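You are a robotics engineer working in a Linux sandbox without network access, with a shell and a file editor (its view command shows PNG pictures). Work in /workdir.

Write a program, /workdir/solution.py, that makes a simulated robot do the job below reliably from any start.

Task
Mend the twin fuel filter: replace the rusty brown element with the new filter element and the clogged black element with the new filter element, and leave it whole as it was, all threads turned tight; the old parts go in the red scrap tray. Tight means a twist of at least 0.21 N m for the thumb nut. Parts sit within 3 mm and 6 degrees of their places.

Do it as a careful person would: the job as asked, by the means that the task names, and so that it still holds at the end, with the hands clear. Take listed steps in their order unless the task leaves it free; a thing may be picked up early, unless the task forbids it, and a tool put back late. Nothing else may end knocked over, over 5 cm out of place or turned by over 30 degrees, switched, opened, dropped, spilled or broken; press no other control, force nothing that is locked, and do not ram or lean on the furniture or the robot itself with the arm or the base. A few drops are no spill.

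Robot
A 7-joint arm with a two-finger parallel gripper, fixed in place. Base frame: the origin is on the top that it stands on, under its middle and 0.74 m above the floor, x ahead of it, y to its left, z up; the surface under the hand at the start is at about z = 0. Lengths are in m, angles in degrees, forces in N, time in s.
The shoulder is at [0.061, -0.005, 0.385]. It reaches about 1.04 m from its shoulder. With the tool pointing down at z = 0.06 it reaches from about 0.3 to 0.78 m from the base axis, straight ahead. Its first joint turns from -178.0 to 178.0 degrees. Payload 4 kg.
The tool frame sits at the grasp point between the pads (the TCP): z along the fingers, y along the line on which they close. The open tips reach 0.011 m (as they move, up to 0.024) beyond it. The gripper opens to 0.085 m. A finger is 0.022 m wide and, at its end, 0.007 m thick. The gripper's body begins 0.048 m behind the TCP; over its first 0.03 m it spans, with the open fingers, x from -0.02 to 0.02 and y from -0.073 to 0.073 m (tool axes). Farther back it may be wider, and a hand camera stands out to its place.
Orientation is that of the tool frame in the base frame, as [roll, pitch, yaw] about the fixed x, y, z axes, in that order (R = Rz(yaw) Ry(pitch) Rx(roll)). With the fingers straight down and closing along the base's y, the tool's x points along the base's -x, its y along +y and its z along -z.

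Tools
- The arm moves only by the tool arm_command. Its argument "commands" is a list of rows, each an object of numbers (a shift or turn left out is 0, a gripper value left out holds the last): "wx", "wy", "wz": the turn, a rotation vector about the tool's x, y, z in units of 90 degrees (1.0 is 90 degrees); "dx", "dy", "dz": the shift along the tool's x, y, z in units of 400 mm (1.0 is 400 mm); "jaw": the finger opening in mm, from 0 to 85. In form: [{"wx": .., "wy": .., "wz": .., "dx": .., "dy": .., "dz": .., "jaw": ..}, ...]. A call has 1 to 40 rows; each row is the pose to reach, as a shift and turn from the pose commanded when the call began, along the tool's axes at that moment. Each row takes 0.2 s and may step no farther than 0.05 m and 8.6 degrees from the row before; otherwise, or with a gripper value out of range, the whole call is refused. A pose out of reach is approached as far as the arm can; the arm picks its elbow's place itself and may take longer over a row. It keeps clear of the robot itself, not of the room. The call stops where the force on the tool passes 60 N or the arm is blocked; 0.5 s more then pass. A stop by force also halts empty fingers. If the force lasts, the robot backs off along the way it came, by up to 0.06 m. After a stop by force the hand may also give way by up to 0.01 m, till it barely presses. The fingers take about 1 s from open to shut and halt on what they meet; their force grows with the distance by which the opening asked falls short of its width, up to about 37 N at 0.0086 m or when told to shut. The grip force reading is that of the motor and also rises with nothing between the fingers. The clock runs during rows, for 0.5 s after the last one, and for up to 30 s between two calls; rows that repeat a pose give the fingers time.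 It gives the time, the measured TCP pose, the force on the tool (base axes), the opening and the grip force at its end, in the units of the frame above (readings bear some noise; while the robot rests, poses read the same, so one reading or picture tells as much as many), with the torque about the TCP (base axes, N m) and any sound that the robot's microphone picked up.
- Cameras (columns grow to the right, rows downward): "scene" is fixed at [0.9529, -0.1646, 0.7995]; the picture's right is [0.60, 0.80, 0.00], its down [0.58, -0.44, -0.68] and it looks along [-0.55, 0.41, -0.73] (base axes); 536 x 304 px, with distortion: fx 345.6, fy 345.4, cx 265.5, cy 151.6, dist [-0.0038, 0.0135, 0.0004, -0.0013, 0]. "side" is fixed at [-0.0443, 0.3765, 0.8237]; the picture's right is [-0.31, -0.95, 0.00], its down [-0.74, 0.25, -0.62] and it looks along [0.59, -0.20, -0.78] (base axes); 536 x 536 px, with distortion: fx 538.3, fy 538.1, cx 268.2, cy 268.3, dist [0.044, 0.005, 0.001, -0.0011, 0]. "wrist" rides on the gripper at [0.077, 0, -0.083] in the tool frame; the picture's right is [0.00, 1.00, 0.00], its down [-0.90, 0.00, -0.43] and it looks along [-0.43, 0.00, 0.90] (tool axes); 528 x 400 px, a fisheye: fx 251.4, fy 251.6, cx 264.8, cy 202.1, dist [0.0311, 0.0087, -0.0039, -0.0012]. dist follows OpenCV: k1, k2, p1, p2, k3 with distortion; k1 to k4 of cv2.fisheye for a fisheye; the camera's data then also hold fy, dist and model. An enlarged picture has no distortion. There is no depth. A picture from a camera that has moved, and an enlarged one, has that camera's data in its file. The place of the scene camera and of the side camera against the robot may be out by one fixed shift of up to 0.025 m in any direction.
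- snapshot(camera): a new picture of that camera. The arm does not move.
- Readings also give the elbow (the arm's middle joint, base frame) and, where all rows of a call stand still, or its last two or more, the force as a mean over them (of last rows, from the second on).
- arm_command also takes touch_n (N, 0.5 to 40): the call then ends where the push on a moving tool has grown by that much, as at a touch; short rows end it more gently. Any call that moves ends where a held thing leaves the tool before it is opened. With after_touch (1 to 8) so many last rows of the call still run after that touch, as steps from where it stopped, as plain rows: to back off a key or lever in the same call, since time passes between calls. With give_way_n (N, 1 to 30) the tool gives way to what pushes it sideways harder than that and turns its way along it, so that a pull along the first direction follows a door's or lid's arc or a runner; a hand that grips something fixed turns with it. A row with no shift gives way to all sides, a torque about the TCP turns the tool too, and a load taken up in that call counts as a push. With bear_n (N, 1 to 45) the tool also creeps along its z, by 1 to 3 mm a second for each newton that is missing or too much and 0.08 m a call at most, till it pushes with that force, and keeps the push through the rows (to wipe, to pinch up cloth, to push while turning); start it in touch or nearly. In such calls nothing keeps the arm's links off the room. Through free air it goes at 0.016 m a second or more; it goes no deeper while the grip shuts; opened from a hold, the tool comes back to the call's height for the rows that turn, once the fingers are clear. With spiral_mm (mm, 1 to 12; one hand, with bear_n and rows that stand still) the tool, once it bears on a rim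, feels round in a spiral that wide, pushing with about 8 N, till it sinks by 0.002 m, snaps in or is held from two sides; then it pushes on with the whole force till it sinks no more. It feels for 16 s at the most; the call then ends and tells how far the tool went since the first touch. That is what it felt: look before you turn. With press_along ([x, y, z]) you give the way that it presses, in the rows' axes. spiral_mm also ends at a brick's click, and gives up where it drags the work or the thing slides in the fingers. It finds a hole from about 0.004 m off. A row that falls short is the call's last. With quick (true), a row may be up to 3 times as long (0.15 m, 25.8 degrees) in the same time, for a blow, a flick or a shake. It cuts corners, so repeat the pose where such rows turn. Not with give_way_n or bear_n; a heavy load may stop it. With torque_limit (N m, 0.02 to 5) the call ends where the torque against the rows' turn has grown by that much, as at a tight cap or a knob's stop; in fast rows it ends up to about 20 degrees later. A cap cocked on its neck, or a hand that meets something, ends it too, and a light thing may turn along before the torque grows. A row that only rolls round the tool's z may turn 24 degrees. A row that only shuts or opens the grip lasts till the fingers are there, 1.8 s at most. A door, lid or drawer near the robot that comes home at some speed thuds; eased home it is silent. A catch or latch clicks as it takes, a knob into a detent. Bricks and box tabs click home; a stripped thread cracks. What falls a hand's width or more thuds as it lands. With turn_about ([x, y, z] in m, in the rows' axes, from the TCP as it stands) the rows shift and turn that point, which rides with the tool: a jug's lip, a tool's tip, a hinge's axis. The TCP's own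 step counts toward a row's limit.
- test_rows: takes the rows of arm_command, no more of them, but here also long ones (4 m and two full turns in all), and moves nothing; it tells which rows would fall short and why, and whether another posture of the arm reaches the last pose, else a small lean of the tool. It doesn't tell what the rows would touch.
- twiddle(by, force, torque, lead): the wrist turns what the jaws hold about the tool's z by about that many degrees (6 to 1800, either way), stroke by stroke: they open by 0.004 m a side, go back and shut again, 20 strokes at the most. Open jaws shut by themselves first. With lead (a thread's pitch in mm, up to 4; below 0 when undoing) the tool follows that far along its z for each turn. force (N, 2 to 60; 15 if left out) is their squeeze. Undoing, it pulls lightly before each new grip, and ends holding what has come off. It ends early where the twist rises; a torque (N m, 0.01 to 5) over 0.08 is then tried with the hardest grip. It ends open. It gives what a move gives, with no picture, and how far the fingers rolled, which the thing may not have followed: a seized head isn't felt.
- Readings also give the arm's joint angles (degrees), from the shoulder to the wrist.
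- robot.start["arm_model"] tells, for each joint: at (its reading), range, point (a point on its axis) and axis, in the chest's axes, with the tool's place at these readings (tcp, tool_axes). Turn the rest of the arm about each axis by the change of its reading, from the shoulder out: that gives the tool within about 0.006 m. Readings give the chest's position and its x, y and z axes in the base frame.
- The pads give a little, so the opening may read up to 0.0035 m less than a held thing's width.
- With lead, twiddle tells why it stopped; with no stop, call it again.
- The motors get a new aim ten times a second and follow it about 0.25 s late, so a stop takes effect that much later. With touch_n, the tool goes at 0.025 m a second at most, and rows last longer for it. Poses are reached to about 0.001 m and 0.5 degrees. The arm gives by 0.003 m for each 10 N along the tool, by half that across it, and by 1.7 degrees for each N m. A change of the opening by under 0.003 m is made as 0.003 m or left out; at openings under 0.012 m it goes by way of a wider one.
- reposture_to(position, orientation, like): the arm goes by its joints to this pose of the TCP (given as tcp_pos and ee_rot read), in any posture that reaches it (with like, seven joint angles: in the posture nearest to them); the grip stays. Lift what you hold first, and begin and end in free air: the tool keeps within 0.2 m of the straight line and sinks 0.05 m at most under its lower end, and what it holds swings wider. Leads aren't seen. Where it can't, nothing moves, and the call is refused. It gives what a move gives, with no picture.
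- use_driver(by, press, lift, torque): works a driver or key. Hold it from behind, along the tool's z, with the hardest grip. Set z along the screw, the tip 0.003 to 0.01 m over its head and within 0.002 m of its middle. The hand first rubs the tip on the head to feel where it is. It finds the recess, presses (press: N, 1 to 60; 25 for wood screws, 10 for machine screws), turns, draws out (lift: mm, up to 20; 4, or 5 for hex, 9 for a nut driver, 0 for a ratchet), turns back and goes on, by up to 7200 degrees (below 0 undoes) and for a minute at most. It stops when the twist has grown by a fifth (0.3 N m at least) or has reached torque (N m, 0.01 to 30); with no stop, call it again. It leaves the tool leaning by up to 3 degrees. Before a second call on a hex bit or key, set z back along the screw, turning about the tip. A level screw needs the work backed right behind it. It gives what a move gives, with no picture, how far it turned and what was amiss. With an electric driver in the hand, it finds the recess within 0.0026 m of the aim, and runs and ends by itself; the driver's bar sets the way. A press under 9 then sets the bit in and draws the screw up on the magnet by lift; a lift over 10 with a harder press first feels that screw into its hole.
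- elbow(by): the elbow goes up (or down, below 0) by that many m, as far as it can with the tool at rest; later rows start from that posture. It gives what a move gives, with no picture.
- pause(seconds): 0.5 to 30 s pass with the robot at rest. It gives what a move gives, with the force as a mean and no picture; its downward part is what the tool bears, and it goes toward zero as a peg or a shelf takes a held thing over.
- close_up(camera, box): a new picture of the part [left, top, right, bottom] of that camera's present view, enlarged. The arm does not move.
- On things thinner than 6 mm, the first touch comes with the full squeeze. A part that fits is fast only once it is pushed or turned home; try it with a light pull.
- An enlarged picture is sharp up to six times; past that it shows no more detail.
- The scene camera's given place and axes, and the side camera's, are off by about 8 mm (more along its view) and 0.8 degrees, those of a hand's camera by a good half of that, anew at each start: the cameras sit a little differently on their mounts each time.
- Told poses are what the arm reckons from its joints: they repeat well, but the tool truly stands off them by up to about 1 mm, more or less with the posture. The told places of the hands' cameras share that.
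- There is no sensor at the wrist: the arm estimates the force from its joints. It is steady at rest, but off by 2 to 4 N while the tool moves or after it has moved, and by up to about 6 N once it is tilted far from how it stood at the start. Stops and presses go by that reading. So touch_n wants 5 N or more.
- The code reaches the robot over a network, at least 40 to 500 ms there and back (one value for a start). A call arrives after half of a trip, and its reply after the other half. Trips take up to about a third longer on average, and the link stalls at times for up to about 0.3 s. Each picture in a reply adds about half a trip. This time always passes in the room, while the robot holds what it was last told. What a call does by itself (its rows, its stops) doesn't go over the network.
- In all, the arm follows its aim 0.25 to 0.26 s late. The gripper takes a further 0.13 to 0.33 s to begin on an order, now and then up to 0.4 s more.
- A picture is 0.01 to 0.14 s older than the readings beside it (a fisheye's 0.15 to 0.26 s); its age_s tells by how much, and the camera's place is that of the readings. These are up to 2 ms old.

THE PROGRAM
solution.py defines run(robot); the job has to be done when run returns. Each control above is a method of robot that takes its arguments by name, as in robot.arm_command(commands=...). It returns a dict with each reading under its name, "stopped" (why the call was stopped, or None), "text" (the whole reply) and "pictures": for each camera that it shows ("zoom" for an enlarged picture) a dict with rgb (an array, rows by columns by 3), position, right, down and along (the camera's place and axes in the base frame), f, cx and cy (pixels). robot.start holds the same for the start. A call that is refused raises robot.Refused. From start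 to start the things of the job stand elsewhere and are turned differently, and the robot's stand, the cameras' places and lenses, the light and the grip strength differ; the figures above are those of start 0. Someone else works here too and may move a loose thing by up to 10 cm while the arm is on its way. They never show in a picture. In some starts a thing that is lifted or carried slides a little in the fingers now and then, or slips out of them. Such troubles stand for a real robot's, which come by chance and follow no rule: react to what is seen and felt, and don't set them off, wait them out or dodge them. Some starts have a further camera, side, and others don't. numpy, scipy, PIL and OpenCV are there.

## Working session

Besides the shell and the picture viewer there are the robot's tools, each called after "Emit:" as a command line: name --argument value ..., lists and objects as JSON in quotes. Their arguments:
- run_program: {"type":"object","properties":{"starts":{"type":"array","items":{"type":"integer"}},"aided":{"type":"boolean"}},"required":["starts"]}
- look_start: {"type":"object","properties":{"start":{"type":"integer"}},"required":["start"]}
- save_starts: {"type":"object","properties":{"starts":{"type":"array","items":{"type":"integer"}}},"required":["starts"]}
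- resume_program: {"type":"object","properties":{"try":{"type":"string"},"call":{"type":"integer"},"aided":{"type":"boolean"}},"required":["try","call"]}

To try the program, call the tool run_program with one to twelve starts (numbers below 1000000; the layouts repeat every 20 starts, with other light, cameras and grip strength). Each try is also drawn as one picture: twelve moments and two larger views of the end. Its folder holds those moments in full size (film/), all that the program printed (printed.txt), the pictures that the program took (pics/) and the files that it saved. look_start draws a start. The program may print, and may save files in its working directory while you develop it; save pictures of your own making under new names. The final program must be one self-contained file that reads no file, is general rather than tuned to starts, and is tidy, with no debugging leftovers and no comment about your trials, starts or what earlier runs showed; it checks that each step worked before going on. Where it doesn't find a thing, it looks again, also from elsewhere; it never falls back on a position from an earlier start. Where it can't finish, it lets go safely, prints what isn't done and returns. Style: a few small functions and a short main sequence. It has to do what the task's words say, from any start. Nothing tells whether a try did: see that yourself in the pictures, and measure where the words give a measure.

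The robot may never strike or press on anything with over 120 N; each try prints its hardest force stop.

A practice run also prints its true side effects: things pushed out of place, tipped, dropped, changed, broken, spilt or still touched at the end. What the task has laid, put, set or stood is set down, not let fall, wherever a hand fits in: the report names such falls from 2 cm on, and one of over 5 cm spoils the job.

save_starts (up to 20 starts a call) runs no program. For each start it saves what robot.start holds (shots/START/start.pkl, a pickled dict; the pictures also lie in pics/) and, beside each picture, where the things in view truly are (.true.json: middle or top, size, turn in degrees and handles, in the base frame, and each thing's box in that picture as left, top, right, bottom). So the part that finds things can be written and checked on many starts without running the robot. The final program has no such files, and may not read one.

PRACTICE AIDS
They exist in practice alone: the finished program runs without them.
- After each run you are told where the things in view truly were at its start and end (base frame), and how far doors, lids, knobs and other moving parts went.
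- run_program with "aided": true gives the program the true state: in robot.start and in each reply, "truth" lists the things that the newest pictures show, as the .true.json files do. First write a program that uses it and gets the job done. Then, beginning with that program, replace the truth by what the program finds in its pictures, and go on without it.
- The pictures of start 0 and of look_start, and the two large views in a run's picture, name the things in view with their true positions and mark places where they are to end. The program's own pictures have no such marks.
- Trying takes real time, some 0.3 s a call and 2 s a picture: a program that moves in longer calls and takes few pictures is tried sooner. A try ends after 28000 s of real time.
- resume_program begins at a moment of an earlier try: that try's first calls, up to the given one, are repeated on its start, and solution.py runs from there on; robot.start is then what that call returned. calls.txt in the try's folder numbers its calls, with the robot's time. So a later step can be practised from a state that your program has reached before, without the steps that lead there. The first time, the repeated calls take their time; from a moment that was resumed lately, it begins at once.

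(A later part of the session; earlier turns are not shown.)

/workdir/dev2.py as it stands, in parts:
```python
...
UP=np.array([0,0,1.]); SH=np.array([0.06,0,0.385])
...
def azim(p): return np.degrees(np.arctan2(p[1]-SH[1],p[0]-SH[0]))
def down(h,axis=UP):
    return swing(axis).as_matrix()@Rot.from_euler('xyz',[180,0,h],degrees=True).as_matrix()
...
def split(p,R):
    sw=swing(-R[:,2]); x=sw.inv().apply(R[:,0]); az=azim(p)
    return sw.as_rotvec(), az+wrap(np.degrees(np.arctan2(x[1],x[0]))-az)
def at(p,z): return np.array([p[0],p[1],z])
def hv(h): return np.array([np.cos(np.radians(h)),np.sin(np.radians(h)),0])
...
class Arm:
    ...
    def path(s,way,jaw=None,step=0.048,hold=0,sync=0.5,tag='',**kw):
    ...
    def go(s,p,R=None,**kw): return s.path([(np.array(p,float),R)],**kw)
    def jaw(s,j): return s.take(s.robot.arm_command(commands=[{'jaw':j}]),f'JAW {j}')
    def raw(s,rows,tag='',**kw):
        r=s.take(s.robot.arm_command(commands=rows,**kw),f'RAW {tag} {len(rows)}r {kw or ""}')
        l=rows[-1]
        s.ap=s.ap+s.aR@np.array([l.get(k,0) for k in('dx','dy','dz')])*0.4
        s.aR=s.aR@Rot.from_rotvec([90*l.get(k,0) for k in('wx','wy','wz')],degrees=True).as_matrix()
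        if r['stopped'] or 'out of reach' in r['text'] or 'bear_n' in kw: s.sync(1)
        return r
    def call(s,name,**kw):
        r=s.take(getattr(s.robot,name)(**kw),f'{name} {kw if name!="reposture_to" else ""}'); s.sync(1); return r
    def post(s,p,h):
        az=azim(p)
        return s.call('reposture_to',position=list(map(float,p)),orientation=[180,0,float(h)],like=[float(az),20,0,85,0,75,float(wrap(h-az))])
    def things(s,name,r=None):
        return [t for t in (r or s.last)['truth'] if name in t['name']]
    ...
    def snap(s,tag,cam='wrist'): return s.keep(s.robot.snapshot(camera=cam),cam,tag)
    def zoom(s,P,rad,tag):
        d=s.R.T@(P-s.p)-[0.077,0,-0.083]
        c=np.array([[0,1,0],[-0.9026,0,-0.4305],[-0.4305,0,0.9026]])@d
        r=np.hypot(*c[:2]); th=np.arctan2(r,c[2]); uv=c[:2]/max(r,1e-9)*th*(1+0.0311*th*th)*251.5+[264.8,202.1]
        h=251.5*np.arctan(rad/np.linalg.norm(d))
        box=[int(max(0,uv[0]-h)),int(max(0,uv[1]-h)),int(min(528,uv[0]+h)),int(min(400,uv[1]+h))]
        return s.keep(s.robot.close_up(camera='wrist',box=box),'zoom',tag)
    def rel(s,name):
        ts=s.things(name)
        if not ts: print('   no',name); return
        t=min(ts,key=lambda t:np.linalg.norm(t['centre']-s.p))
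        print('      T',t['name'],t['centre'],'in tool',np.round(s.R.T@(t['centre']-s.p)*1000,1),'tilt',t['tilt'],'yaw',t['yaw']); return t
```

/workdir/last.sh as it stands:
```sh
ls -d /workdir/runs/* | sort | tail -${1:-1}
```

View /workdir/my/a.png

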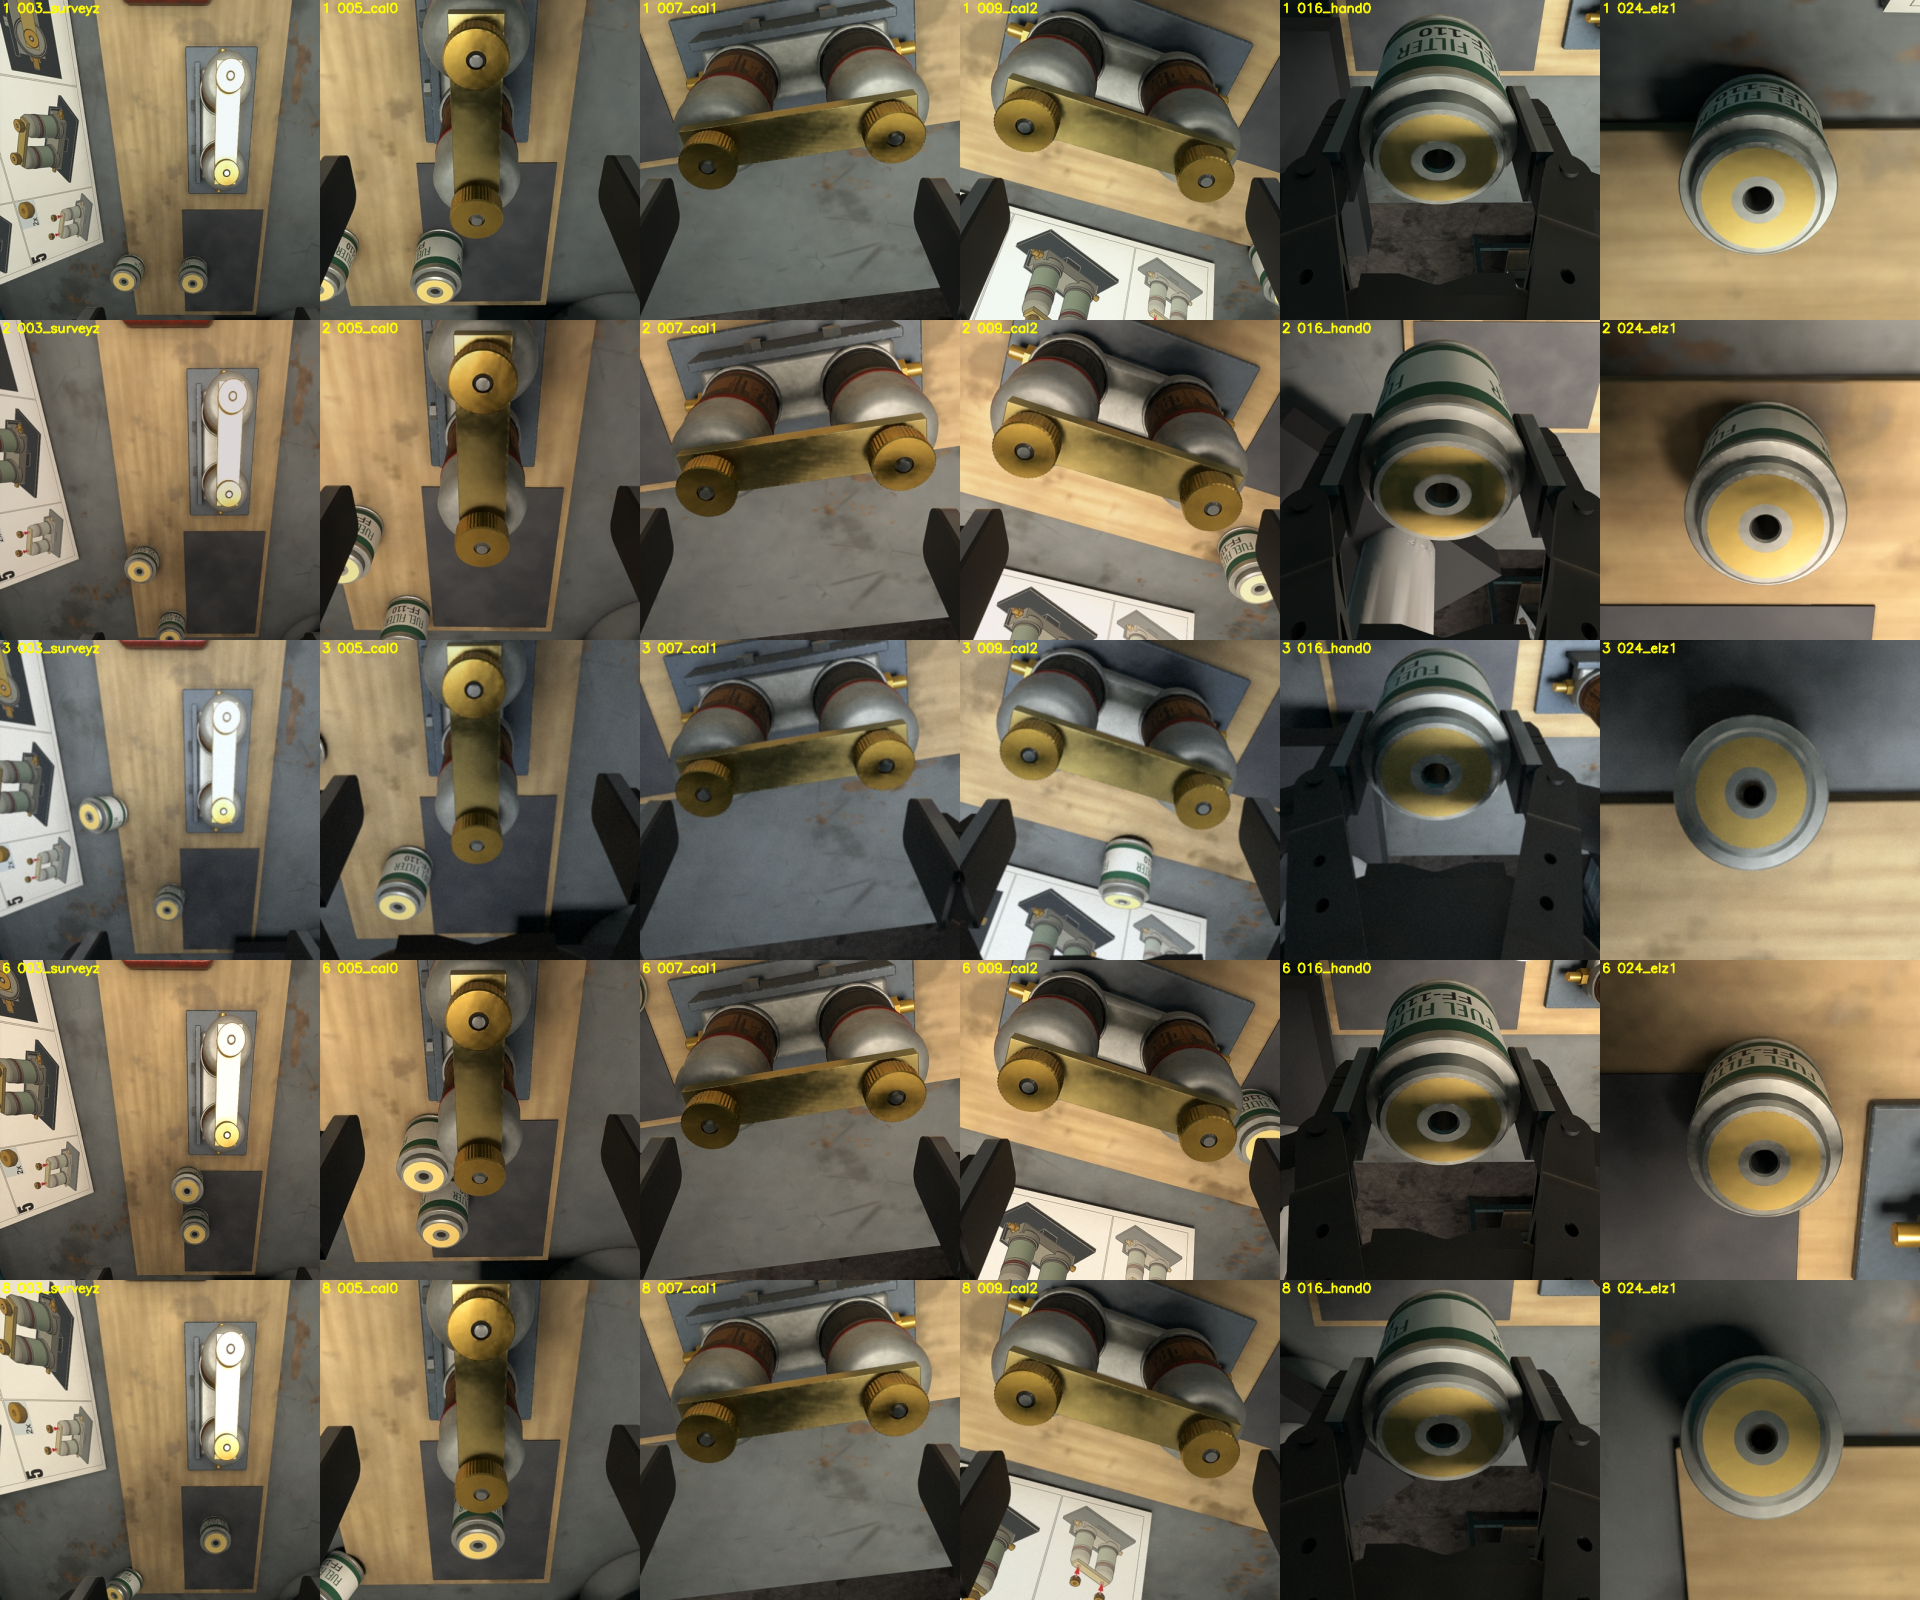

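```bash
cd /workdir && cat > solution.py <<'EOF'
import sys,os,time,traceback; sys.path.insert(0,'/workdir')
from dev2 import *
PITCH=0.00125
def rolls(deg,dz,step,base=0,z0=0):
    n=int(np.ceil(abs(deg)/step)); return [dict(wz=(base+deg*i/n)/90,dz=(z0+dz*i/n)/0.4) for i in range(1,n+1)]
def near(a,name,P):
    ts=a.things(name)
    return min(ts,key=lambda t:np.linalg.norm(np.array(t['centre'])-P)) if ts else None
def job(robot):
    a=Arm(robot); ID=int(os.getcwd().split('start')[-1])
    STEP=[23.5,15,23.5][ID%3]; S=[240,240,300][ID%3]
    bar=a.things('clamp bar')[0]; C=at(bar['centre'],0); yaw=bar['yaw']; U=hv(yaw); V=hv(yaw+90)
    if yaw: C=np.array([0.4843,-0.1238,0])
    ST=[C-0.046*U,C+0.046*U]; D=down(yaw)
    spot=dict(nut0=C+0.0*U-0.25*V,nut1=C+0.06*U-0.25*V,bar=C+0.18*U-0.25*V,bowl0=C+0.02*U-0.16*V,bowl1=C+0.12*U-0.16*V)
    a.post(at(C-0.1*U+0.06*V,0.42),yaw)
    a.snap('survey')
    for k,(h,u,v,z) in enumerate([(100,0,0.02,0.24),(0,0.06,0,0.21),(-80,0,-0.02,0.24)]):
        a.go(at(C+u*U+v*V,z),down(yaw+h),jaw=85,hold=1)
        a.zoom(at(C,0.16),0.08,f'cal{k}')
    def lift(name,tag,z):
        a.go(at(a.ap,z),step=0.02); a.rel(name)
    def park(name,tag,Q,z,R,jaw):
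        a.path([(at(Q,a.ap[2]),R),(at(Q,z+0.006),None)]); a.rel(name)
        a.zoom(a.p+0.015*a.R[:,2],0.075 if 'bar' in name else 0.045,'held_'+tag)
        a.go(at(Q,z-0.006),touch_n=6); a.jaw(jaw); a.rel(name)
        a.go(at(Q,z+0.06)); a.zoom(at(Q,z-0.01),0.08,'parked_'+tag)
    def fetch(name,tag,Q,dz,R,jaw):
        for tr in range(3):
            a.path([(at(a.ap,0.26),None),(at(Q,0.26),R),(Q+(dz+0.06)*UP,None)],jaw=jaw)
            a.snap('wide_'+tag); t=near(a,name,Q); print('      T',t); Q=np.array(t['centre'])
            if t['tilt']>30: raise RuntimeError('lying')
            a.path([(Q+(dz+0.05)*UP,None),(Q+dz*UP,None)],step=0.02)
            a.zoom(a.p+0.015*a.R[:,2],0.075 if 'bar' in name else 0.045,'open_'+tag)
            t=near(a,name,Q)
            if np.linalg.norm(t['centre']-Q)>0.003: print('MOVED',t); Q=np.array(t['centre']); continue
            a.jaw(0); a.rel(name)
            if t['tilt']>1:
                a.go(a.ap+0.03*UP); Q=at(C-0.25*U+0.13*V,0.042); Q=C-0.16*V+0.22*U+0.03*UP
                a.go(at(a.ap,0.27)); park(name,tag+'_r',Q,0.03+dz,D,85); R=D; continue
            return
    def insert(name,tag,P,zh,z1,R):
        a.path([(at(a.ap,zh+0.01),None),(at(P,zh+0.01),R),(at(P,zh),None)]); t=a.rel(name)
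        if a.w<0.01: raise RuntimeError('lost')
        a.zoom(a.p+0.015*a.R[:,2],0.075 if 'bar' in name else 0.045,'over_'+tag); t=a.rel(name)
        a.go(a.ap+at(P-t['centre'],0),sync=0); a.rel(name)
        r=a.go(at(a.ap,z1-0.004),touch_n=6); a.rel(name)
        if a.p[2]>z1+0.005:
            a.raw([{}]*2,bear_n=8,spiral_mm=4); a.rel(name)
            a.go(at(a.ap,z1-0.004),touch_n=6); a.rel(name)
    def studs(tag):
        a.path([(at(a.ap,0.215),None),(at(C-0.02*V,0.24),down(yaw-60))],jaw=85); a.zoom(at(C,0.15),0.085,'studs_'+tag)
        h=a.things('head'); print('      HEAD',h and (h[0]['centre'],h[0]['yaw']))
    for k in (0,1):
        h=azim(ST[k])-S/2
        a.path([(at(a.ap,0.23),None),(at(ST[k],0.22),down(h)),(at(ST[k],0.186),None)],jaw=42)
        a.go(at(ST[k],0.186),down(h)); a.jaw(0)
        for i in range(20):
            dz=-PITCH*S/360
            if (i+1)*S<6*360:
                rows=rolls(-S,dz,STEP); rows+=[dict(rows[-1],jaw=38)]+rolls(S,0,STEP,-S,dz); rows+=[dict(rows[-1],jaw=0)]
                a.raw(rows,'cycle'); a.rel('nut'); continue
            a.raw(rolls(-S,dz,STEP),'undo'); a.rel('nut'); p=a.ap
            r=a.go(p+0.006*UP,touch_n=6,sync=0); a.rel('nut')
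            if not r['stopped']: break
            a.go(p); a.raw([dict(jaw=38)]+rolls(S,0,STEP)+[dict(wz=S/90,jaw=0)])
        lift('nut',f'nut{k}',0.225); park('nut',f'nut{k}',spot[f'nut{k}'],0.027,D,50)
    studs('bar')
    a.path([(at(C,0.22),D),(at(C,0.170),None)],jaw=45); a.jaw(0); a.rel('bar')
    lift('bar','bar',0.22); park('bar','bar',spot['bar'],0.024,D,50)
    studs('bowl')
    for k in (0,1):
        a.path([(at(a.ap,0.23),None),(at(ST[k],0.22),D),(at(ST[k],0.141),None)],jaw=75); a.go(at(ST[k],0.141),D); a.jaw(0); a.rel('bowl')
        lift('bowl','bowl',0.225); park('bowl',f'bowl{k}',spot[f'bowl{k}'],0.025,D,75)
    studs('old')
    for k,name in enumerate(['rusty','clogged']):
        a.path([(at(a.ap,0.23),None),(at(ST[k],0.22),D),(at(ST[k],0.135),None)],jaw=75)
        a.go(at(ST[k],0.108),D,touch_n=5); ZG=a.p[2]+0.003; a.go(at(ST[k],ZG),D); a.jaw(0); a.rel(name)
        a.go(a.ap+0.01*UP,touch_n=30); a.rel(name)
        lift(name,name,ZG+0.13)
        Q=C+[0.188*U+0.10*V,0.225*U+0.05*V][k]
        a.go(at(C+0.15*U+0.05*V,ZG+0.125),down(yaw-45)); a.go(at(C+0.17*U+0.06*V,ZG+0.04))
        park(name,name,Q,ZG-0.048,down(yaw-45),70)
        a.go(at(C+0.16*U+0.05*V,0.23))
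    studs('bare')
    for k,e in enumerate(a.things('new',robot.start)):
        fetch('new',f'new{k}',np.array(e['centre']),ZG-0.094,down(yaw+90),75)
        insert('new',f'new{k}',ST[k],ZG+0.12,ZG,down(yaw+30))
        a.jaw(75); a.rel('new'); studs(f'new{k}')
    for k in (0,1):
        fetch('bowl',f'bowl{k}',at(spot[f'bowl{k}'],0.0175),0.0075,D,75)
        insert('bowl',f'bowl{k}',ST[k],0.21,0.141,D)
        a.jaw(75); a.rel('bowl')
    studs('bowl2')
    fetch('bar','bar',at(spot['bar'],0.004),0.0215,D,50)
    insert('bar','bar',C,0.21,0.1765,D); a.jaw(45); a.rel('bar')
    studs('bar2')
    for k in (0,1):
        fetch('nut',f'nut{k}',at(spot[f'nut{k}'],0.0085),0.0185,D,50)
        h=azim(ST[k])+S/2
        insert('nut',f'nut{k}',ST[k],0.21,0.194,down(h))
        for i in range(14):
            p,R=a.ap,a.aR; dz=PITCH*S/360
            r=a.raw(rolls(S,dz,STEP),'do',torque_limit=0.2); a.rel('nut')
            if r['stopped']: break
            a.raw([dict(jaw=38)]+rolls(-S,0,STEP)+[dict(wz=-S/90,jaw=0)]); a.rel('nut')
        a.call('pause',seconds=0.5); a.jaw(38); a.go(a.ap,down(azim(ST[k])+40)); a.jaw(0); t0=a.last['torque'][2]; a.rel('nut')
        for i in range(14):
            a.raw([dict(wz=(2 if i<5 else 10)/90)]); a.rel('nut')
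            if k==0 and abs(a.last['torque'][2]-t0)>0.4: break
        a.jaw(40); a.rel('nut')
    studs('end')
def run(robot):
    out=sys.stdout; sys.stdout=open('log.txt','w',buffering=1)
    try: job(robot)
    except Exception as e:
        traceback.print_exc(file=sys.stdout); print('FAILED',repr(e)[:200],file=out)
        robot.pause(seconds=3); robot.snapshot(camera='wrist'); robot.snapshot(camera='side')
    sys.stdout=out
EOF
```

```text
(no output)
```

Emit:
run_program --starts '[0,4,5,7,10,11,12,13,14,15,16,17]' --aided true

```text
start 0: the program ran to its end; ended at 676 s after 264 calls; force stops 0; side effects: none; picture: runs/006_start0/film.png
truly, at the start (base frame, m): clamp bar middle [0.48, 0.205, 0.155], turned 0.0 degrees; new filter element middle [0.386, 0.374, 0.042], turned -61.0 degrees; filter bowl middle [0.434, 0.205, 0.134], turned 0.0 degrees; new filter element middle [0.218, 0.285, 0.043], turned -56.0 degrees; filter bowl middle [0.526, 0.205, 0.134], turned 0.0 degrees; thumb nut middle [0.434, 0.205, 0.167], turned 0.0 degrees; thumb nut middle [0.526, 0.205, 0.167], turned 0.0 degrees; rusty brown element middle [0.434, 0.205, 0.094], turned 0.0 degrees; clogged black element middle [0.526, 0.205, 0.094], turned 0.0 degrees; scrap top [0.725, 0.28, 0.016], turned 0.0 degrees; twin filter head middle [0.48, 0.205, 0.095], turned 0.0 degrees; filter board middle [0.48, 0.245, 0.007], turned 0.0 degrees; leaflet middle [0.438, 0.554, 0.133], turned 5.0 degrees; red scrap tray middle [0.725, 0.28, 0.026], turned 0.0 degrees
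truly, at the end (base frame, m): clamp bar middle [0.48, 0.206, 0.155], turned 0.0 degrees; new filter element middle [0.434, 0.205, 0.094], turned -124.0 degrees; filter bowl middle [0.434, 0.205, 0.134], turned 0.0 degrees; new filter element middle [0.526, 0.206, 0.094], turned -117.0 degrees; filter bowl middle [0.526, 0.205, 0.134], turned -1.0 degrees; thumb nut middle [0.434, 0.205, 0.173], turned -49.0 degrees; thumb nut middle [0.526, 0.205, 0.173], turned 0.0 degrees; rusty brown element middle [0.668, 0.305, 0.046], turned -45.0 degrees; clogged black element middle [0.705, 0.255, 0.046], turned -45.0 degrees; scrap top [0.725, 0.28, 0.016], turned 0.0 degrees; twin filter head middle [0.48, 0.205, 0.095], turned 0.0 degrees; filter board middle [0.48, 0.245, 0.007], turned 0.0 degrees; red scrap tray middle [0.725, 0.28, 0.026], turned 0.0 degrees; leaflet middle [0.438, 0.554, 0.133], turned 5.0 degrees

start 4: the program ran to its end; ended at 596 s after 261 calls; force stops 0; side effects: none; picture: runs/006_start4/film.png
truly, at the start (base frame, m): clamp bar middle [0.43, 0.205, 0.155], turned 0.0 degrees; new filter element middle [0.268, 0.349, 0.042], turned 135.0 degrees; filter bowl middle [0.384, 0.205, 0.134], turned 0.0 degrees; new filter element middle [0.25, 0.25, 0.044], turned 176.0 degrees; filter bowl middle [0.476, 0.205, 0.134], turned 0.0 degrees; thumb nut middle [0.384, 0.205, 0.167], turned 0.0 degrees; thumb nut middle [0.476, 0.205, 0.167], turned 0.0 degrees; rusty brown element middle [0.384, 0.205, 0.094], turned 0.0 degrees; clogged black element middle [0.476, 0.205, 0.094], turned 0.0 degrees; scrap top [0.675, 0.28, 0.016], turned 0.0 degrees; leaflet middle [0.448, 0.543, 0.133], turned -9.0 degrees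; twin filter head middle [0.43, 0.205, 0.095], turned 0.0 degrees; filter board middle [0.43, 0.245, 0.007], turned 0.0 degrees; red scrap tray middle [0.675, 0.28, 0.026], turned 0.0 degrees
truly, at the end (base frame, m): clamp bar middle [0.431, 0.204, 0.155], turned 0.0 degrees; new filter element middle [0.384, 0.205, 0.094], turned 75.0 degrees; filter bowl middle [0.383, 0.205, 0.134], turned 6.0 degrees; new filter element middle [0.476, 0.205, 0.094], turned 115.0 degrees; filter bowl middle [0.476, 0.205, 0.134], turned 0.0 degrees; thumb nut middle [0.476, 0.205, 0.173], turned -6.0 degrees; thumb nut middle [0.384, 0.204, 0.168], turned 63.0 degrees; rusty brown element middle [0.618, 0.305, 0.046], turned -44.0 degrees; clogged black element middle [0.655, 0.254, 0.046], turned -45.0 degrees; scrap top [0.675, 0.28, 0.016], turned 0.0 degrees; twin filter head middle [0.43, 0.205, 0.095], turned 0.0 degrees; filter board middle [0.43, 0.245, 0.007], turned 0.0 degrees; red scrap tray middle [0.675, 0.28, 0.026], turned 0.0 degrees; leaflet middle [0.448, 0.543, 0.133], turned -9.0 degrees

start 5: the program ran to its end; ended at 653 s after 246 calls; force stops 0; side effects: none; picture: runs/006_start5/film.png
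truly, at the start (base frame, m): clamp bar middle [0.484, -0.124, 0.155], turned -45.0 degrees; new filter element middle [0.491, 0.108, 0.042], turned 171.0 degrees; filter bowl middle [0.452, -0.091, 0.134], turned -45.0 degrees; new filter element middle [0.552, -0.017, 0.042], turned 88.0 degrees; filter bowl middle [0.517, -0.156, 0.134], turned -45.0 degrees; thumb nut middle [0.452, -0.091, 0.167], turned -45.0 degrees; thumb nut middle [0.517, -0.156, 0.167], turned -45.0 degrees; rusty brown element middle [0.452, -0.091, 0.094], turned -45.0 degrees; clogged black element middle [0.517, -0.156, 0.094], turned -45.0 degrees; scrap top [0.711, -0.244, 0.016], turned -45.0 degrees
truly, at the end (base frame, m): clamp bar middle [0.485, -0.123, 0.155], turned -45.0 degrees; new filter element middle [0.451, -0.09, 0.094], turned 111.0 degrees; filter bowl middle [0.452, -0.09, 0.133], turned -45.0 degrees; new filter element middle [0.516, -0.156, 0.094], turned 27.0 degrees; filter bowl middle [0.517, -0.155, 0.133], turned -45.0 degrees; thumb nut middle [0.452, -0.091, 0.167], turned 177.0 degrees; thumb nut middle [0.516, -0.156, 0.167], turned 125.0 degrees; rusty brown element middle [0.688, -0.186, 0.046], turned -90.0 degrees; clogged black element middle [0.679, -0.247, 0.046], turned -90.0 degrees; scrap top [0.711, -0.244, 0.016], turned -45.0 degrees; twin filter head middle [0.484, -0.123, 0.095], turned -45.0 degrees; filter board middle [0.513, -0.095, 0.007], turned -45.0 degrees; red scrap tray middle [0.711, -0.244, 0.026], turned -45.0 degrees; leaflet middle [0.744, 0.112, 0.133], turned -45.0 degrees

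start 7: the program ran to its end; ended at 370 s after 152 calls; force stops 5, the hardest at 157 N; side effects: tf head was pushed out of place; tf bowl0 is still touched; picture: runs/006_start7/film.png
truly, at the start (base frame, m): clamp bar middle [0.38, 0.255, 0.155], turned 0.0 degrees; new filter element middle [0.272, 0.408, 0.042], turned 10.0 degrees; filter bowl middle [0.334, 0.255, 0.134], turned 0.0 degrees; new filter element middle [0.146, 0.299, 0.044], turned 37.0 degrees; filter bowl middle [0.426, 0.255, 0.134], turned 0.0 degrees; thumb nut middle [0.334, 0.255, 0.167], turned 0.0 degrees; thumb nut middle [0.426, 0.255, 0.167], turned 0.0 degrees; rusty brown element middle [0.334, 0.255, 0.094], turned 0.0 degrees; clogged black element middle [0.426, 0.255, 0.094], turned 0.0 degrees; scrap top [0.625, 0.33, 0.016], turned 0.0 degrees; twin filter head middle [0.38, 0.255, 0.095], turned 0.0 degrees; filter board middle [0.38, 0.295, 0.007], turned 0.0 degrees; leaflet middle [0.483, 0.581, 0.133], turned 6.0 degrees
truly, at the end (base frame, m): clamp bar middle [0.495, 0.148, 0.15], turned -86.0 degrees; new filter element middle [0.334, 0.256, 0.042], turned -47.0 degrees; filter bowl middle [0.422, 0.078, 0.151], turned 52.0 degrees; new filter element middle [0.424, 0.258, 0.042], turned -26.0 degrees; filter bowl middle [0.498, 0.104, 0.13], turned 20.0 degrees; thumb nut middle [0.385, -0.004, 0.009], turned 64.0 degrees; thumb nut middle [0.44, 0.004, 0.009], turned 76.0 degrees; rusty brown element middle [0.413, 0.073, 0.087], turned 22.0 degrees; clogged black element middle [0.499, 0.107, 0.09], turned 20.0 degrees; scrap top [0.624, 0.328, 0.016], turned 0.0 degrees; twin filter head middle [0.455, 0.091, 0.089],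 turned 22.0 degrees; filter board middle [0.38, 0.295, 0.007], turned 0.0 degrees; red scrap tray middle [0.624, 0.328, 0.026], turned 0.0 degrees
FAILED RuntimeError('lying')

start 10: the program ran to its end; ended at 640 s after 257 calls; force stops 0; side effects: none; picture: runs/006_start10/film.png
truly, at the start (base frame, m): clamp bar middle [0.48, 0.255, 0.155], turned 0.0 degrees; new filter element middle [0.487, 0.348, 0.042], turned 180.0 degrees; filter bowl middle [0.434, 0.255, 0.134], turned 0.0 degrees; new filter element middle [0.223, 0.428, 0.042], turned -170.0 degrees; filter bowl middle [0.526, 0.255, 0.134], turned 0.0 degrees; thumb nut middle [0.434, 0.255, 0.167], turned 0.0 degrees; thumb nut middle [0.526, 0.255, 0.167], turned 0.0 degrees; rusty brown element middle [0.434, 0.255, 0.094], turned 0.0 degrees; clogged black element middle [0.526, 0.255, 0.094], turned 0.0 degrees; scrap top [0.725, 0.33, 0.016], turned 0.0 degrees; twin filter head middle [0.48, 0.255, 0.095], turned 0.0 degrees; filter board middle [0.48, 0.295, 0.007], turned 0.0 degrees; leaflet middle [0.596, 0.575, 0.133], turned -6.0 degrees
truly, at the end (base frame, m): clamp bar middle [0.481, 0.256, 0.155], turned 0.0 degrees; new filter element middle [0.434, 0.255, 0.094], turned 120.0 degrees; filter bowl middle [0.668, 0.356, 0.086], turned -45.0 degrees; new filter element middle [0.526, 0.255, 0.094], turned 130.0 degrees; filter bowl middle [0.526, 0.255, 0.134], turned 0.0 degrees; thumb nut middle [0.434, 0.255, 0.17], turned 22.0 degrees; thumb nut middle [0.526, 0.255, 0.172], turned -156.0 degrees; rusty brown element middle [0.669, 0.355, 0.046], turned -45.0 degrees; clogged black element middle [0.705, 0.304, 0.046], turned -45.0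 degrees; scrap top [0.725, 0.33, 0.016], turned 0.0 degrees; twin filter head middle [0.48, 0.255, 0.095], turned 0.0 degrees; filter board middle [0.48, 0.295, 0.007], turned 0.0 degrees; red scrap tray middle [0.725, 0.33, 0.026], turned 0.0 degrees; leaflet middle [0.596, 0.575, 0.133], turned -6.0 degrees

start 11: the program ran to its end; ended at 464 s after 211 calls; force stops 0; side effects: none; picture: runs/006_start11/film.png
truly, at the start (base frame, m): clamp bar middle [0.48, 0.255, 0.155], turned 0.0 degrees; new filter element middle [0.225, 0.281, 0.044], turned 148.0 degrees; filter bowl middle [0.434, 0.255, 0.134], turned 0.0 degrees; new filter element middle [0.439, 0.385, 0.042], turned -70.0 degrees; filter bowl middle [0.526, 0.255, 0.134], turned 0.0 degrees; thumb nut middle [0.434, 0.255, 0.167], turned 0.0 degrees; thumb nut middle [0.526, 0.255, 0.167], turned 0.0 degrees; rusty brown element middle [0.434, 0.255, 0.094], turned 0.0 degrees; clogged black element middle [0.526, 0.255, 0.094], turned 0.0 degrees; scrap top [0.725, 0.33, 0.016], turned 0.0 degrees; leaflet middle [0.445, 0.62, 0.133], turned -1.0 degrees
truly, at the end (base frame, m): clamp bar middle [0.481, 0.254, 0.155], turned 0.0 degrees; new filter element middle [0.434, 0.255, 0.094], turned 88.0 degrees; filter bowl middle [0.434, 0.255, 0.134], turned 0.0 degrees; new filter element middle [0.527, 0.255, 0.094], turned -131.0 degrees; filter bowl middle [0.526, 0.254, 0.134], turned -6.0 degrees; thumb nut middle [0.434, 0.255, 0.173], turned 108.0 degrees; thumb nut middle [0.58, 0.076, 0.009], turned -101.0 degrees; rusty brown element middle [0.668, 0.355, 0.046], turned -45.0 degrees; clogged black element middle [0.704, 0.305, 0.046], turned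 -45.0 degrees; scrap top [0.725, 0.33, 0.016], turned 0.0 degrees; twin filter head middle [0.48, 0.255, 0.095], turned 0.0 degrees; filter board middle [0.48, 0.295, 0.007], turned 0.0 degrees; red scrap tray middle [0.725, 0.33, 0.026], turned 0.0 degrees
FAILED RuntimeError('lost')

start 12: the program ran to its end; ended at 561 s after 257 calls; force stops 0; side effects: none; picture: runs/006_start12/film.png
truly, at the start (base frame, m): clamp bar middle [0.48, 0.255, 0.155], turned 0.0 degrees; new filter element middle [0.414, 0.405, 0.042], turned -173.0 degrees; filter bowl middle [0.434, 0.255, 0.134], turned 0.0 degrees; new filter element middle [0.256, 0.265, 0.044], turned 163.0 degrees; filter bowl middle [0.526, 0.255, 0.134], turned 0.0 degrees; thumb nut middle [0.434, 0.255, 0.167], turned 0.0 degrees; thumb nut middle [0.526, 0.255, 0.167], turned 0.0 degrees; rusty brown element middle [0.434, 0.255, 0.094], turned 0.0 degrees; clogged black element middle [0.526, 0.255, 0.094], turned 0.0 degrees; scrap top [0.725, 0.33, 0.016], turned 0.0 degrees; twin filter head middle [0.48, 0.255, 0.095], turned 0.0 degrees; filter board middle [0.48, 0.295, 0.007], turned 0.0 degrees; red scrap tray middle [0.725, 0.33, 0.026], turned 0.0 degrees
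truly, at the end (base frame, m): clamp bar middle [0.479, 0.255, 0.155], turned 0.0 degrees; new filter element middle [0.434, 0.255, 0.094], turned 128.0 degrees; filter bowl middle [0.434, 0.254, 0.134], turned -1.0 degrees; new filter element middle [0.526, 0.255, 0.094], turned 103.0 degrees; filter bowl middle [0.525, 0.254, 0.134], turned 0.0 degrees; thumb nut middle [0.434, 0.255, 0.171], turned -123.0 degrees; thumb nut middle [0.526, 0.255, 0.174], turned 169.0 degrees; rusty brown element middle [0.668, 0.355, 0.046], turned -45.0 degrees; clogged black element middle [0.705, 0.304, 0.046], turned -45.0 degrees; scrap top [0.725, 0.33, 0.016], turned 0.0 degrees; twin filter head middle [0.48, 0.255, 0.095], turned 0.0 degrees; filter board middle [0.48, 0.295, 0.007], turned 0.0 degrees; red scrap tray middle [0.725, 0.33, 0.026], turned 0.0 degrees; leaflet middle [0.49, 0.571, 0.133], turned 6.0 degrees

start 13: the program ran to its end; ended at 672 s after 272 calls; force stops 0; side effects: none; picture: runs/006_start13/film.png
truly, at the start (base frame, m): clamp bar middle [0.484, -0.124, 0.155], turned -45.0 degrees; new filter element middle [0.399, 0.081, 0.043], turned 41.0 degrees; filter bowl middle [0.452, -0.091, 0.134], turned -45.0 degrees; new filter element middle [0.347, -0.036, 0.044], turned -108.0 degrees; filter bowl middle [0.517, -0.156, 0.133], turned -45.0 degrees; thumb nut middle [0.452, -0.091, 0.167], turned -45.0 degrees; thumb nut middle [0.517, -0.156, 0.167], turned -45.0 degrees; rusty brown element middle [0.452, -0.091, 0.094], turned -45.0 degrees; clogged black element middle [0.517, -0.156, 0.094], turned -45.0 degrees; scrap top [0.711, -0.244, 0.016], turned -45.0 degrees; twin filter head middle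 [0.484, -0.124, 0.095], turned -45.0 degrees; filter board middle [0.513, -0.096, 0.007], turned -45.0 degrees; red scrap tray middle [0.711, -0.244, 0.026], turned -45.0 degrees; leaflet middle [0.644, 0.148, 0.133], turned -48.0 degrees
truly, at the end (base frame, m): clamp bar middle [0.484, -0.123, 0.155], turned -45.0 degrees; new filter element middle [0.452, -0.091, 0.094], turned -19.0 degrees; filter bowl middle [0.451, -0.091, 0.134], turned -45.0 degrees; new filter element middle [0.517, -0.155, 0.094], turned -167.0 degrees; filter bowl middle [0.516, -0.156, 0.134], turned -45.0 degrees; thumb nut middle [0.452, -0.091, 0.172], turned -57.0 degrees; thumb nut middle [0.517, -0.155, 0.169], turned 40.0 degrees; rusty brown element middle [0.688, -0.184, 0.046], turned -90.0 degrees; clogged black element middle [0.68, -0.247, 0.046], turned -90.0 degrees; scrap top [0.711, -0.244, 0.016], turned -45.0 degrees; twin filter head middle [0.484, -0.123, 0.095], turned -45.0 degrees; filter board middle [0.513, -0.095, 0.007], turned -45.0 degrees; red scrap tray middle [0.711, -0.244, 0.026], turned -45.0 degrees; leaflet middle [0.644, 0.148, 0.133], turned -48.0 degrees

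start 14: the program ran to its end; ended at 568 s after 245 calls; force stops 0; side effects: none; picture: runs/006_start14/film.png
truly, at the start (base frame, m): clamp bar middle [0.43, 0.205, 0.155], turned 0.0 degrees; new filter element middle [0.208, 0.26, 0.044], turned -48.0 degrees; filter bowl middle [0.384, 0.205, 0.134], turned 0.0 degrees; new filter element middle [0.108, 0.348, 0.042], turned -19.0 degrees; filter bowl middle [0.476, 0.205, 0.134], turned 0.0 degrees; thumb nut middle [0.384, 0.205, 0.167], turned 0.0 degrees; thumb nut middle [0.476, 0.205, 0.167], turned 0.0 degrees; rusty brown element middle [0.384, 0.205, 0.094], turned 0.0 degrees; clogged black element middle [0.476, 0.205, 0.094], turned 0.0 degrees; scrap top [0.675, 0.28, 0.016], turned 0.0 degrees
truly, at the end (base frame, m): clamp bar middle [0.431, 0.205, 0.155], turned 0.0 degrees; new filter element middle [0.384, 0.205, 0.094], turned -108.0 degrees; filter bowl middle [0.384, 0.205, 0.133], turned -10.0 degrees; new filter element middle [0.475, 0.205, 0.094], turned -76.0 degrees; filter bowl middle [0.475, 0.205, 0.134], turned 0.0 degrees; thumb nut middle [0.384, 0.205, 0.167], turned -146.0 degrees; thumb nut middle [0.476, 0.205, 0.173], turned 122.0 degrees; rusty brown element middle [0.617, 0.305, 0.046], turned -45.0 degrees; clogged black element middle [0.655, 0.254, 0.046], turned -45.0 degrees; scrap top [0.675, 0.28, 0.016], turned 0.0 degrees; twin filter head middle [0.43, 0.205, 0.095], turned 0.0 degrees; filter board middle [0.43, 0.245, 0.007], turned 0.0 degrees; red scrap tray middle [0.675, 0.28, 0.026], turned 0.0 degrees; leaflet middle [0.487, 0.549, 0.133], turned -8.0 degrees

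start 15: the program ran to its end; ended at 565 s after 259 calls; force stops 0; side effects: none; picture: runs/006_start15/film.png
truly, at the start (base frame, m): clamp bar middle [0.48, 0.205, 0.155], turned 0.0 degrees; new filter element middle [0.278, 0.372, 0.042], turned 18.0 degrees; filter bowl middle [0.434, 0.205, 0.134], turned 0.0 degrees; new filter element middle [0.312, 0.258, 0.044], turned 12.0 degrees; filter bowl middle [0.526, 0.205, 0.134], turned 0.0 degrees; thumb nut middle [0.434, 0.205, 0.167], turned 0.0 degrees; thumb nut middle [0.526, 0.205, 0.167], turned 0.0 degrees; rusty brown element middle [0.434, 0.205, 0.094], turned 0.0 degrees; clogged black element middle [0.526, 0.205, 0.094], turned 0.0 degrees; scrap top [0.725, 0.28, 0.016], turned 0.0 degrees; twin filter head middle [0.48, 0.205, 0.095], turned 0.0 degrees; filter board middle [0.48, 0.245, 0.007], turned 0.0 degrees
truly, at the end (base frame, m): clamp bar middle [0.48, 0.205, 0.155], turned 0.0 degrees; new filter element middle [0.434, 0.205, 0.094], turned -41.0 degrees; filter bowl middle [0.435, 0.205, 0.134], turned 0.0 degrees; new filter element middle [0.526, 0.205, 0.094], turned -48.0 degrees; filter bowl middle [0.526, 0.204, 0.134], turned 0.0 degrees; thumb nut middle [0.434, 0.205, 0.17], turned -54.0 degrees; thumb nut middle [0.526, 0.205, 0.172], turned -178.0 degrees; rusty brown element middle [0.669, 0.305, 0.046], turned -45.0 degrees; clogged black element middle [0.705, 0.255, 0.046], turned -45.0 degrees; scrap top [0.725, 0.28, 0.016], turned 0.0 degrees; twin filter head middle [0.48, 0.205, 0.095], turned 0.0 degrees; filter board middle [0.48, 0.245, 0.007], turned 0.0 degrees; red scrap tray middle [0.725, 0.28, 0.026], turned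 0.0 degrees; leaflet middle [0.57, 0.571, 0.133], turned 3.0 degrees

start 16: the program ran to its end; ended at 725 s after 285 calls; force stops 0; side effects: none; picture: runs/006_start16/film.png
truly, at the start (base frame, m): clamp bar middle [0.484, -0.124, 0.155], turned -45.0 degrees; new filter element middle [0.524, 0.02, 0.042], turned 155.0 degrees; filter bowl middle [0.452, -0.091, 0.134], turned -45.0 degrees; new filter element middle [0.362, 0.202, 0.042], turned -138.0 degrees; filter bowl middle [0.517, -0.156, 0.134], turned -45.0 degrees; thumb nut middle [0.452, -0.091, 0.167], turned -45.0 degrees; thumb nut middle [0.517, -0.156, 0.167], turned -45.0 degrees; rusty brown element middle [0.452, -0.091, 0.094], turned -45.0 degrees; clogged black element middle [0.517, -0.156, 0.094], turned -45.0 degrees; scrap top [0.711, -0.244, 0.016], turned -45.0 degrees; twin filter head middle [0.484, -0.124, 0.095], turned -45.0 degrees; leaflet middle [0.643, 0.172, 0.133], turned -40.0 degrees; filter board middle [0.513, -0.096, 0.007], turned -45.0 degrees
truly, at the end (base frame, m): clamp bar middle [0.495, -0.088, 0.151], turned 5.0 degrees; new filter element middle [0.449, -0.092, 0.094], turned 95.0 degrees; filter bowl middle [0.449, -0.093, 0.134], turned -35.0 degrees; new filter element middle [0.514, -0.159, 0.094], turned 162.0 degrees; filter bowl middle [0.513, -0.169, 0.156], turned -175.0 degrees; thumb nut middle [0.45, -0.093, 0.174], turned 21.0 degrees; thumb nut middle [0.751, -0.079, 0.009], turned 45.0 degrees; rusty brown element middle [0.69, -0.187, 0.046], turned -90.0 degrees; clogged black element middle [0.68, -0.249, 0.046], turned -90.0 degrees; scrap top [0.711, -0.244, 0.016], turned -45.0 degrees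; twin filter head middle [0.482, -0.126, 0.095], turned -46.0 degrees; filter board middle [0.513, -0.096, 0.007], turned -45.0 degrees; red scrap tray middle [0.711, -0.244, 0.026], turned -45.0 degrees; leaflet middle [0.643, 0.172, 0.133], turned -40.0 degrees

start 17: the program ran to its end; ended at 656 s after 243 calls; force stops 0; side effects: none; picture: runs/006_start17/film.png
truly, at the start (base frame, m): clamp bar middle [0.484, -0.124, 0.155], turned -45.0 degrees; new filter element middle [0.511, 0.007, 0.042], turned -67.0 degrees; filter bowl middle [0.452, -0.091, 0.134], turned -45.0 degrees; new filter element middle [0.337, -0.033, 0.044], turned 110.0 degrees; filter bowl middle [0.517, -0.156, 0.133], turned -45.0 degrees; thumb nut middle [0.452, -0.091, 0.167], turned -45.0 degrees; thumb nut middle [0.517, -0.156, 0.167], turned -45.0 degrees; rusty brown element middle [0.452, -0.091, 0.094], turned -45.0 degrees; clogged black element middle [0.517, -0.156, 0.094], turned -45.0 degrees; scrap top [0.711, -0.244, 0.016], turned -45.0 degrees; leaflet middle [0.716, 0.154, 0.133], turned -49.0 degrees
truly, at the end (base frame, m): clamp bar middle [0.485, -0.124, 0.155], turned -45.0 degrees; new filter element middle [0.451, -0.091, 0.094], turned -127.0 degrees; filter bowl middle [0.452, -0.091, 0.134], turned -46.0 degrees; new filter element middle [0.517, -0.156, 0.094], turned 50.0 degrees; filter bowl middle [0.517, -0.157, 0.134], turned -45.0 degrees; thumb nut middle [0.452, -0.092, 0.171], turned -147.0 degrees; thumb nut middle [0.517, -0.157, 0.171], turned -124.0 degrees; rusty brown element middle [0.688, -0.187, 0.046], turned -90.0 degrees; clogged black element middle [0.679, -0.248, 0.046], turned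 -90.0 degrees; scrap top [0.711, -0.244, 0.016], turned -45.0 degrees; twin filter head middle [0.484, -0.124, 0.095], turned -45.0 degrees; filter board middle [0.513, -0.096, 0.007], turned -45.0 degrees; red scrap tray middle [0.711, -0.244, 0.026], turned -45.0 degrees; leaflet middle [0.716, 0.154, 0.133], turned -49.0 degrees
```

```bash
cd /workdir; for d in $(sh last.sh 12); do echo $d $(grep REAL $d/log.txt) $(grep '^#' $d/log.txt | tail -1 | cut -c1-30) $(grep -c MOVED $d/log.txt); done
```

```text
/workdir/runs/006_start0 REAL 1798953537 #263 674.9s/1321 GO 5r [480.0 1
/workdir/runs/006_start10 REAL 1798953552 #256 639.7s/1282 GO 5r [480.0 1
/workdir/runs/006_start11 REAL 1798953568 #208 459.6s/952 GO 30r [526.0 0
/workdir/runs/006_start12 REAL 1798953568 #256 561.2s/1202 GO 5r [480.0 1
/workdir/runs/006_start13 REAL 1798953553 #271 671.0s/1416 GO 5r [470.2 0
/workdir/runs/006_start14 REAL 1798953537 #244 567.8s/1217 GO 5r [430.0 0
/workdir/runs/006_start15 REAL 1798953568 #258 564.3s/1210 GO 5r [480.0 1
/workdir/runs/006_start16 REAL 1798953565 #284 724.6s/1646 GO 5r [470.2 1
/workdir/runs/006_start17 REAL 1798953553 #242 654.9s/1314 GO 5r [470.2 0
/workdir/runs/006_start4 REAL 1798953538 #260 595.9s/1287 GO 5r [430.0 0
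/workdir/runs/006_start5 REAL 1798953551 #245 652.3s/1354 GO 5r [470.2 0
/workdir/runs/006_start7 REAL 1798953539 #148 366.3s/825 GO 13r [400.0 0
```

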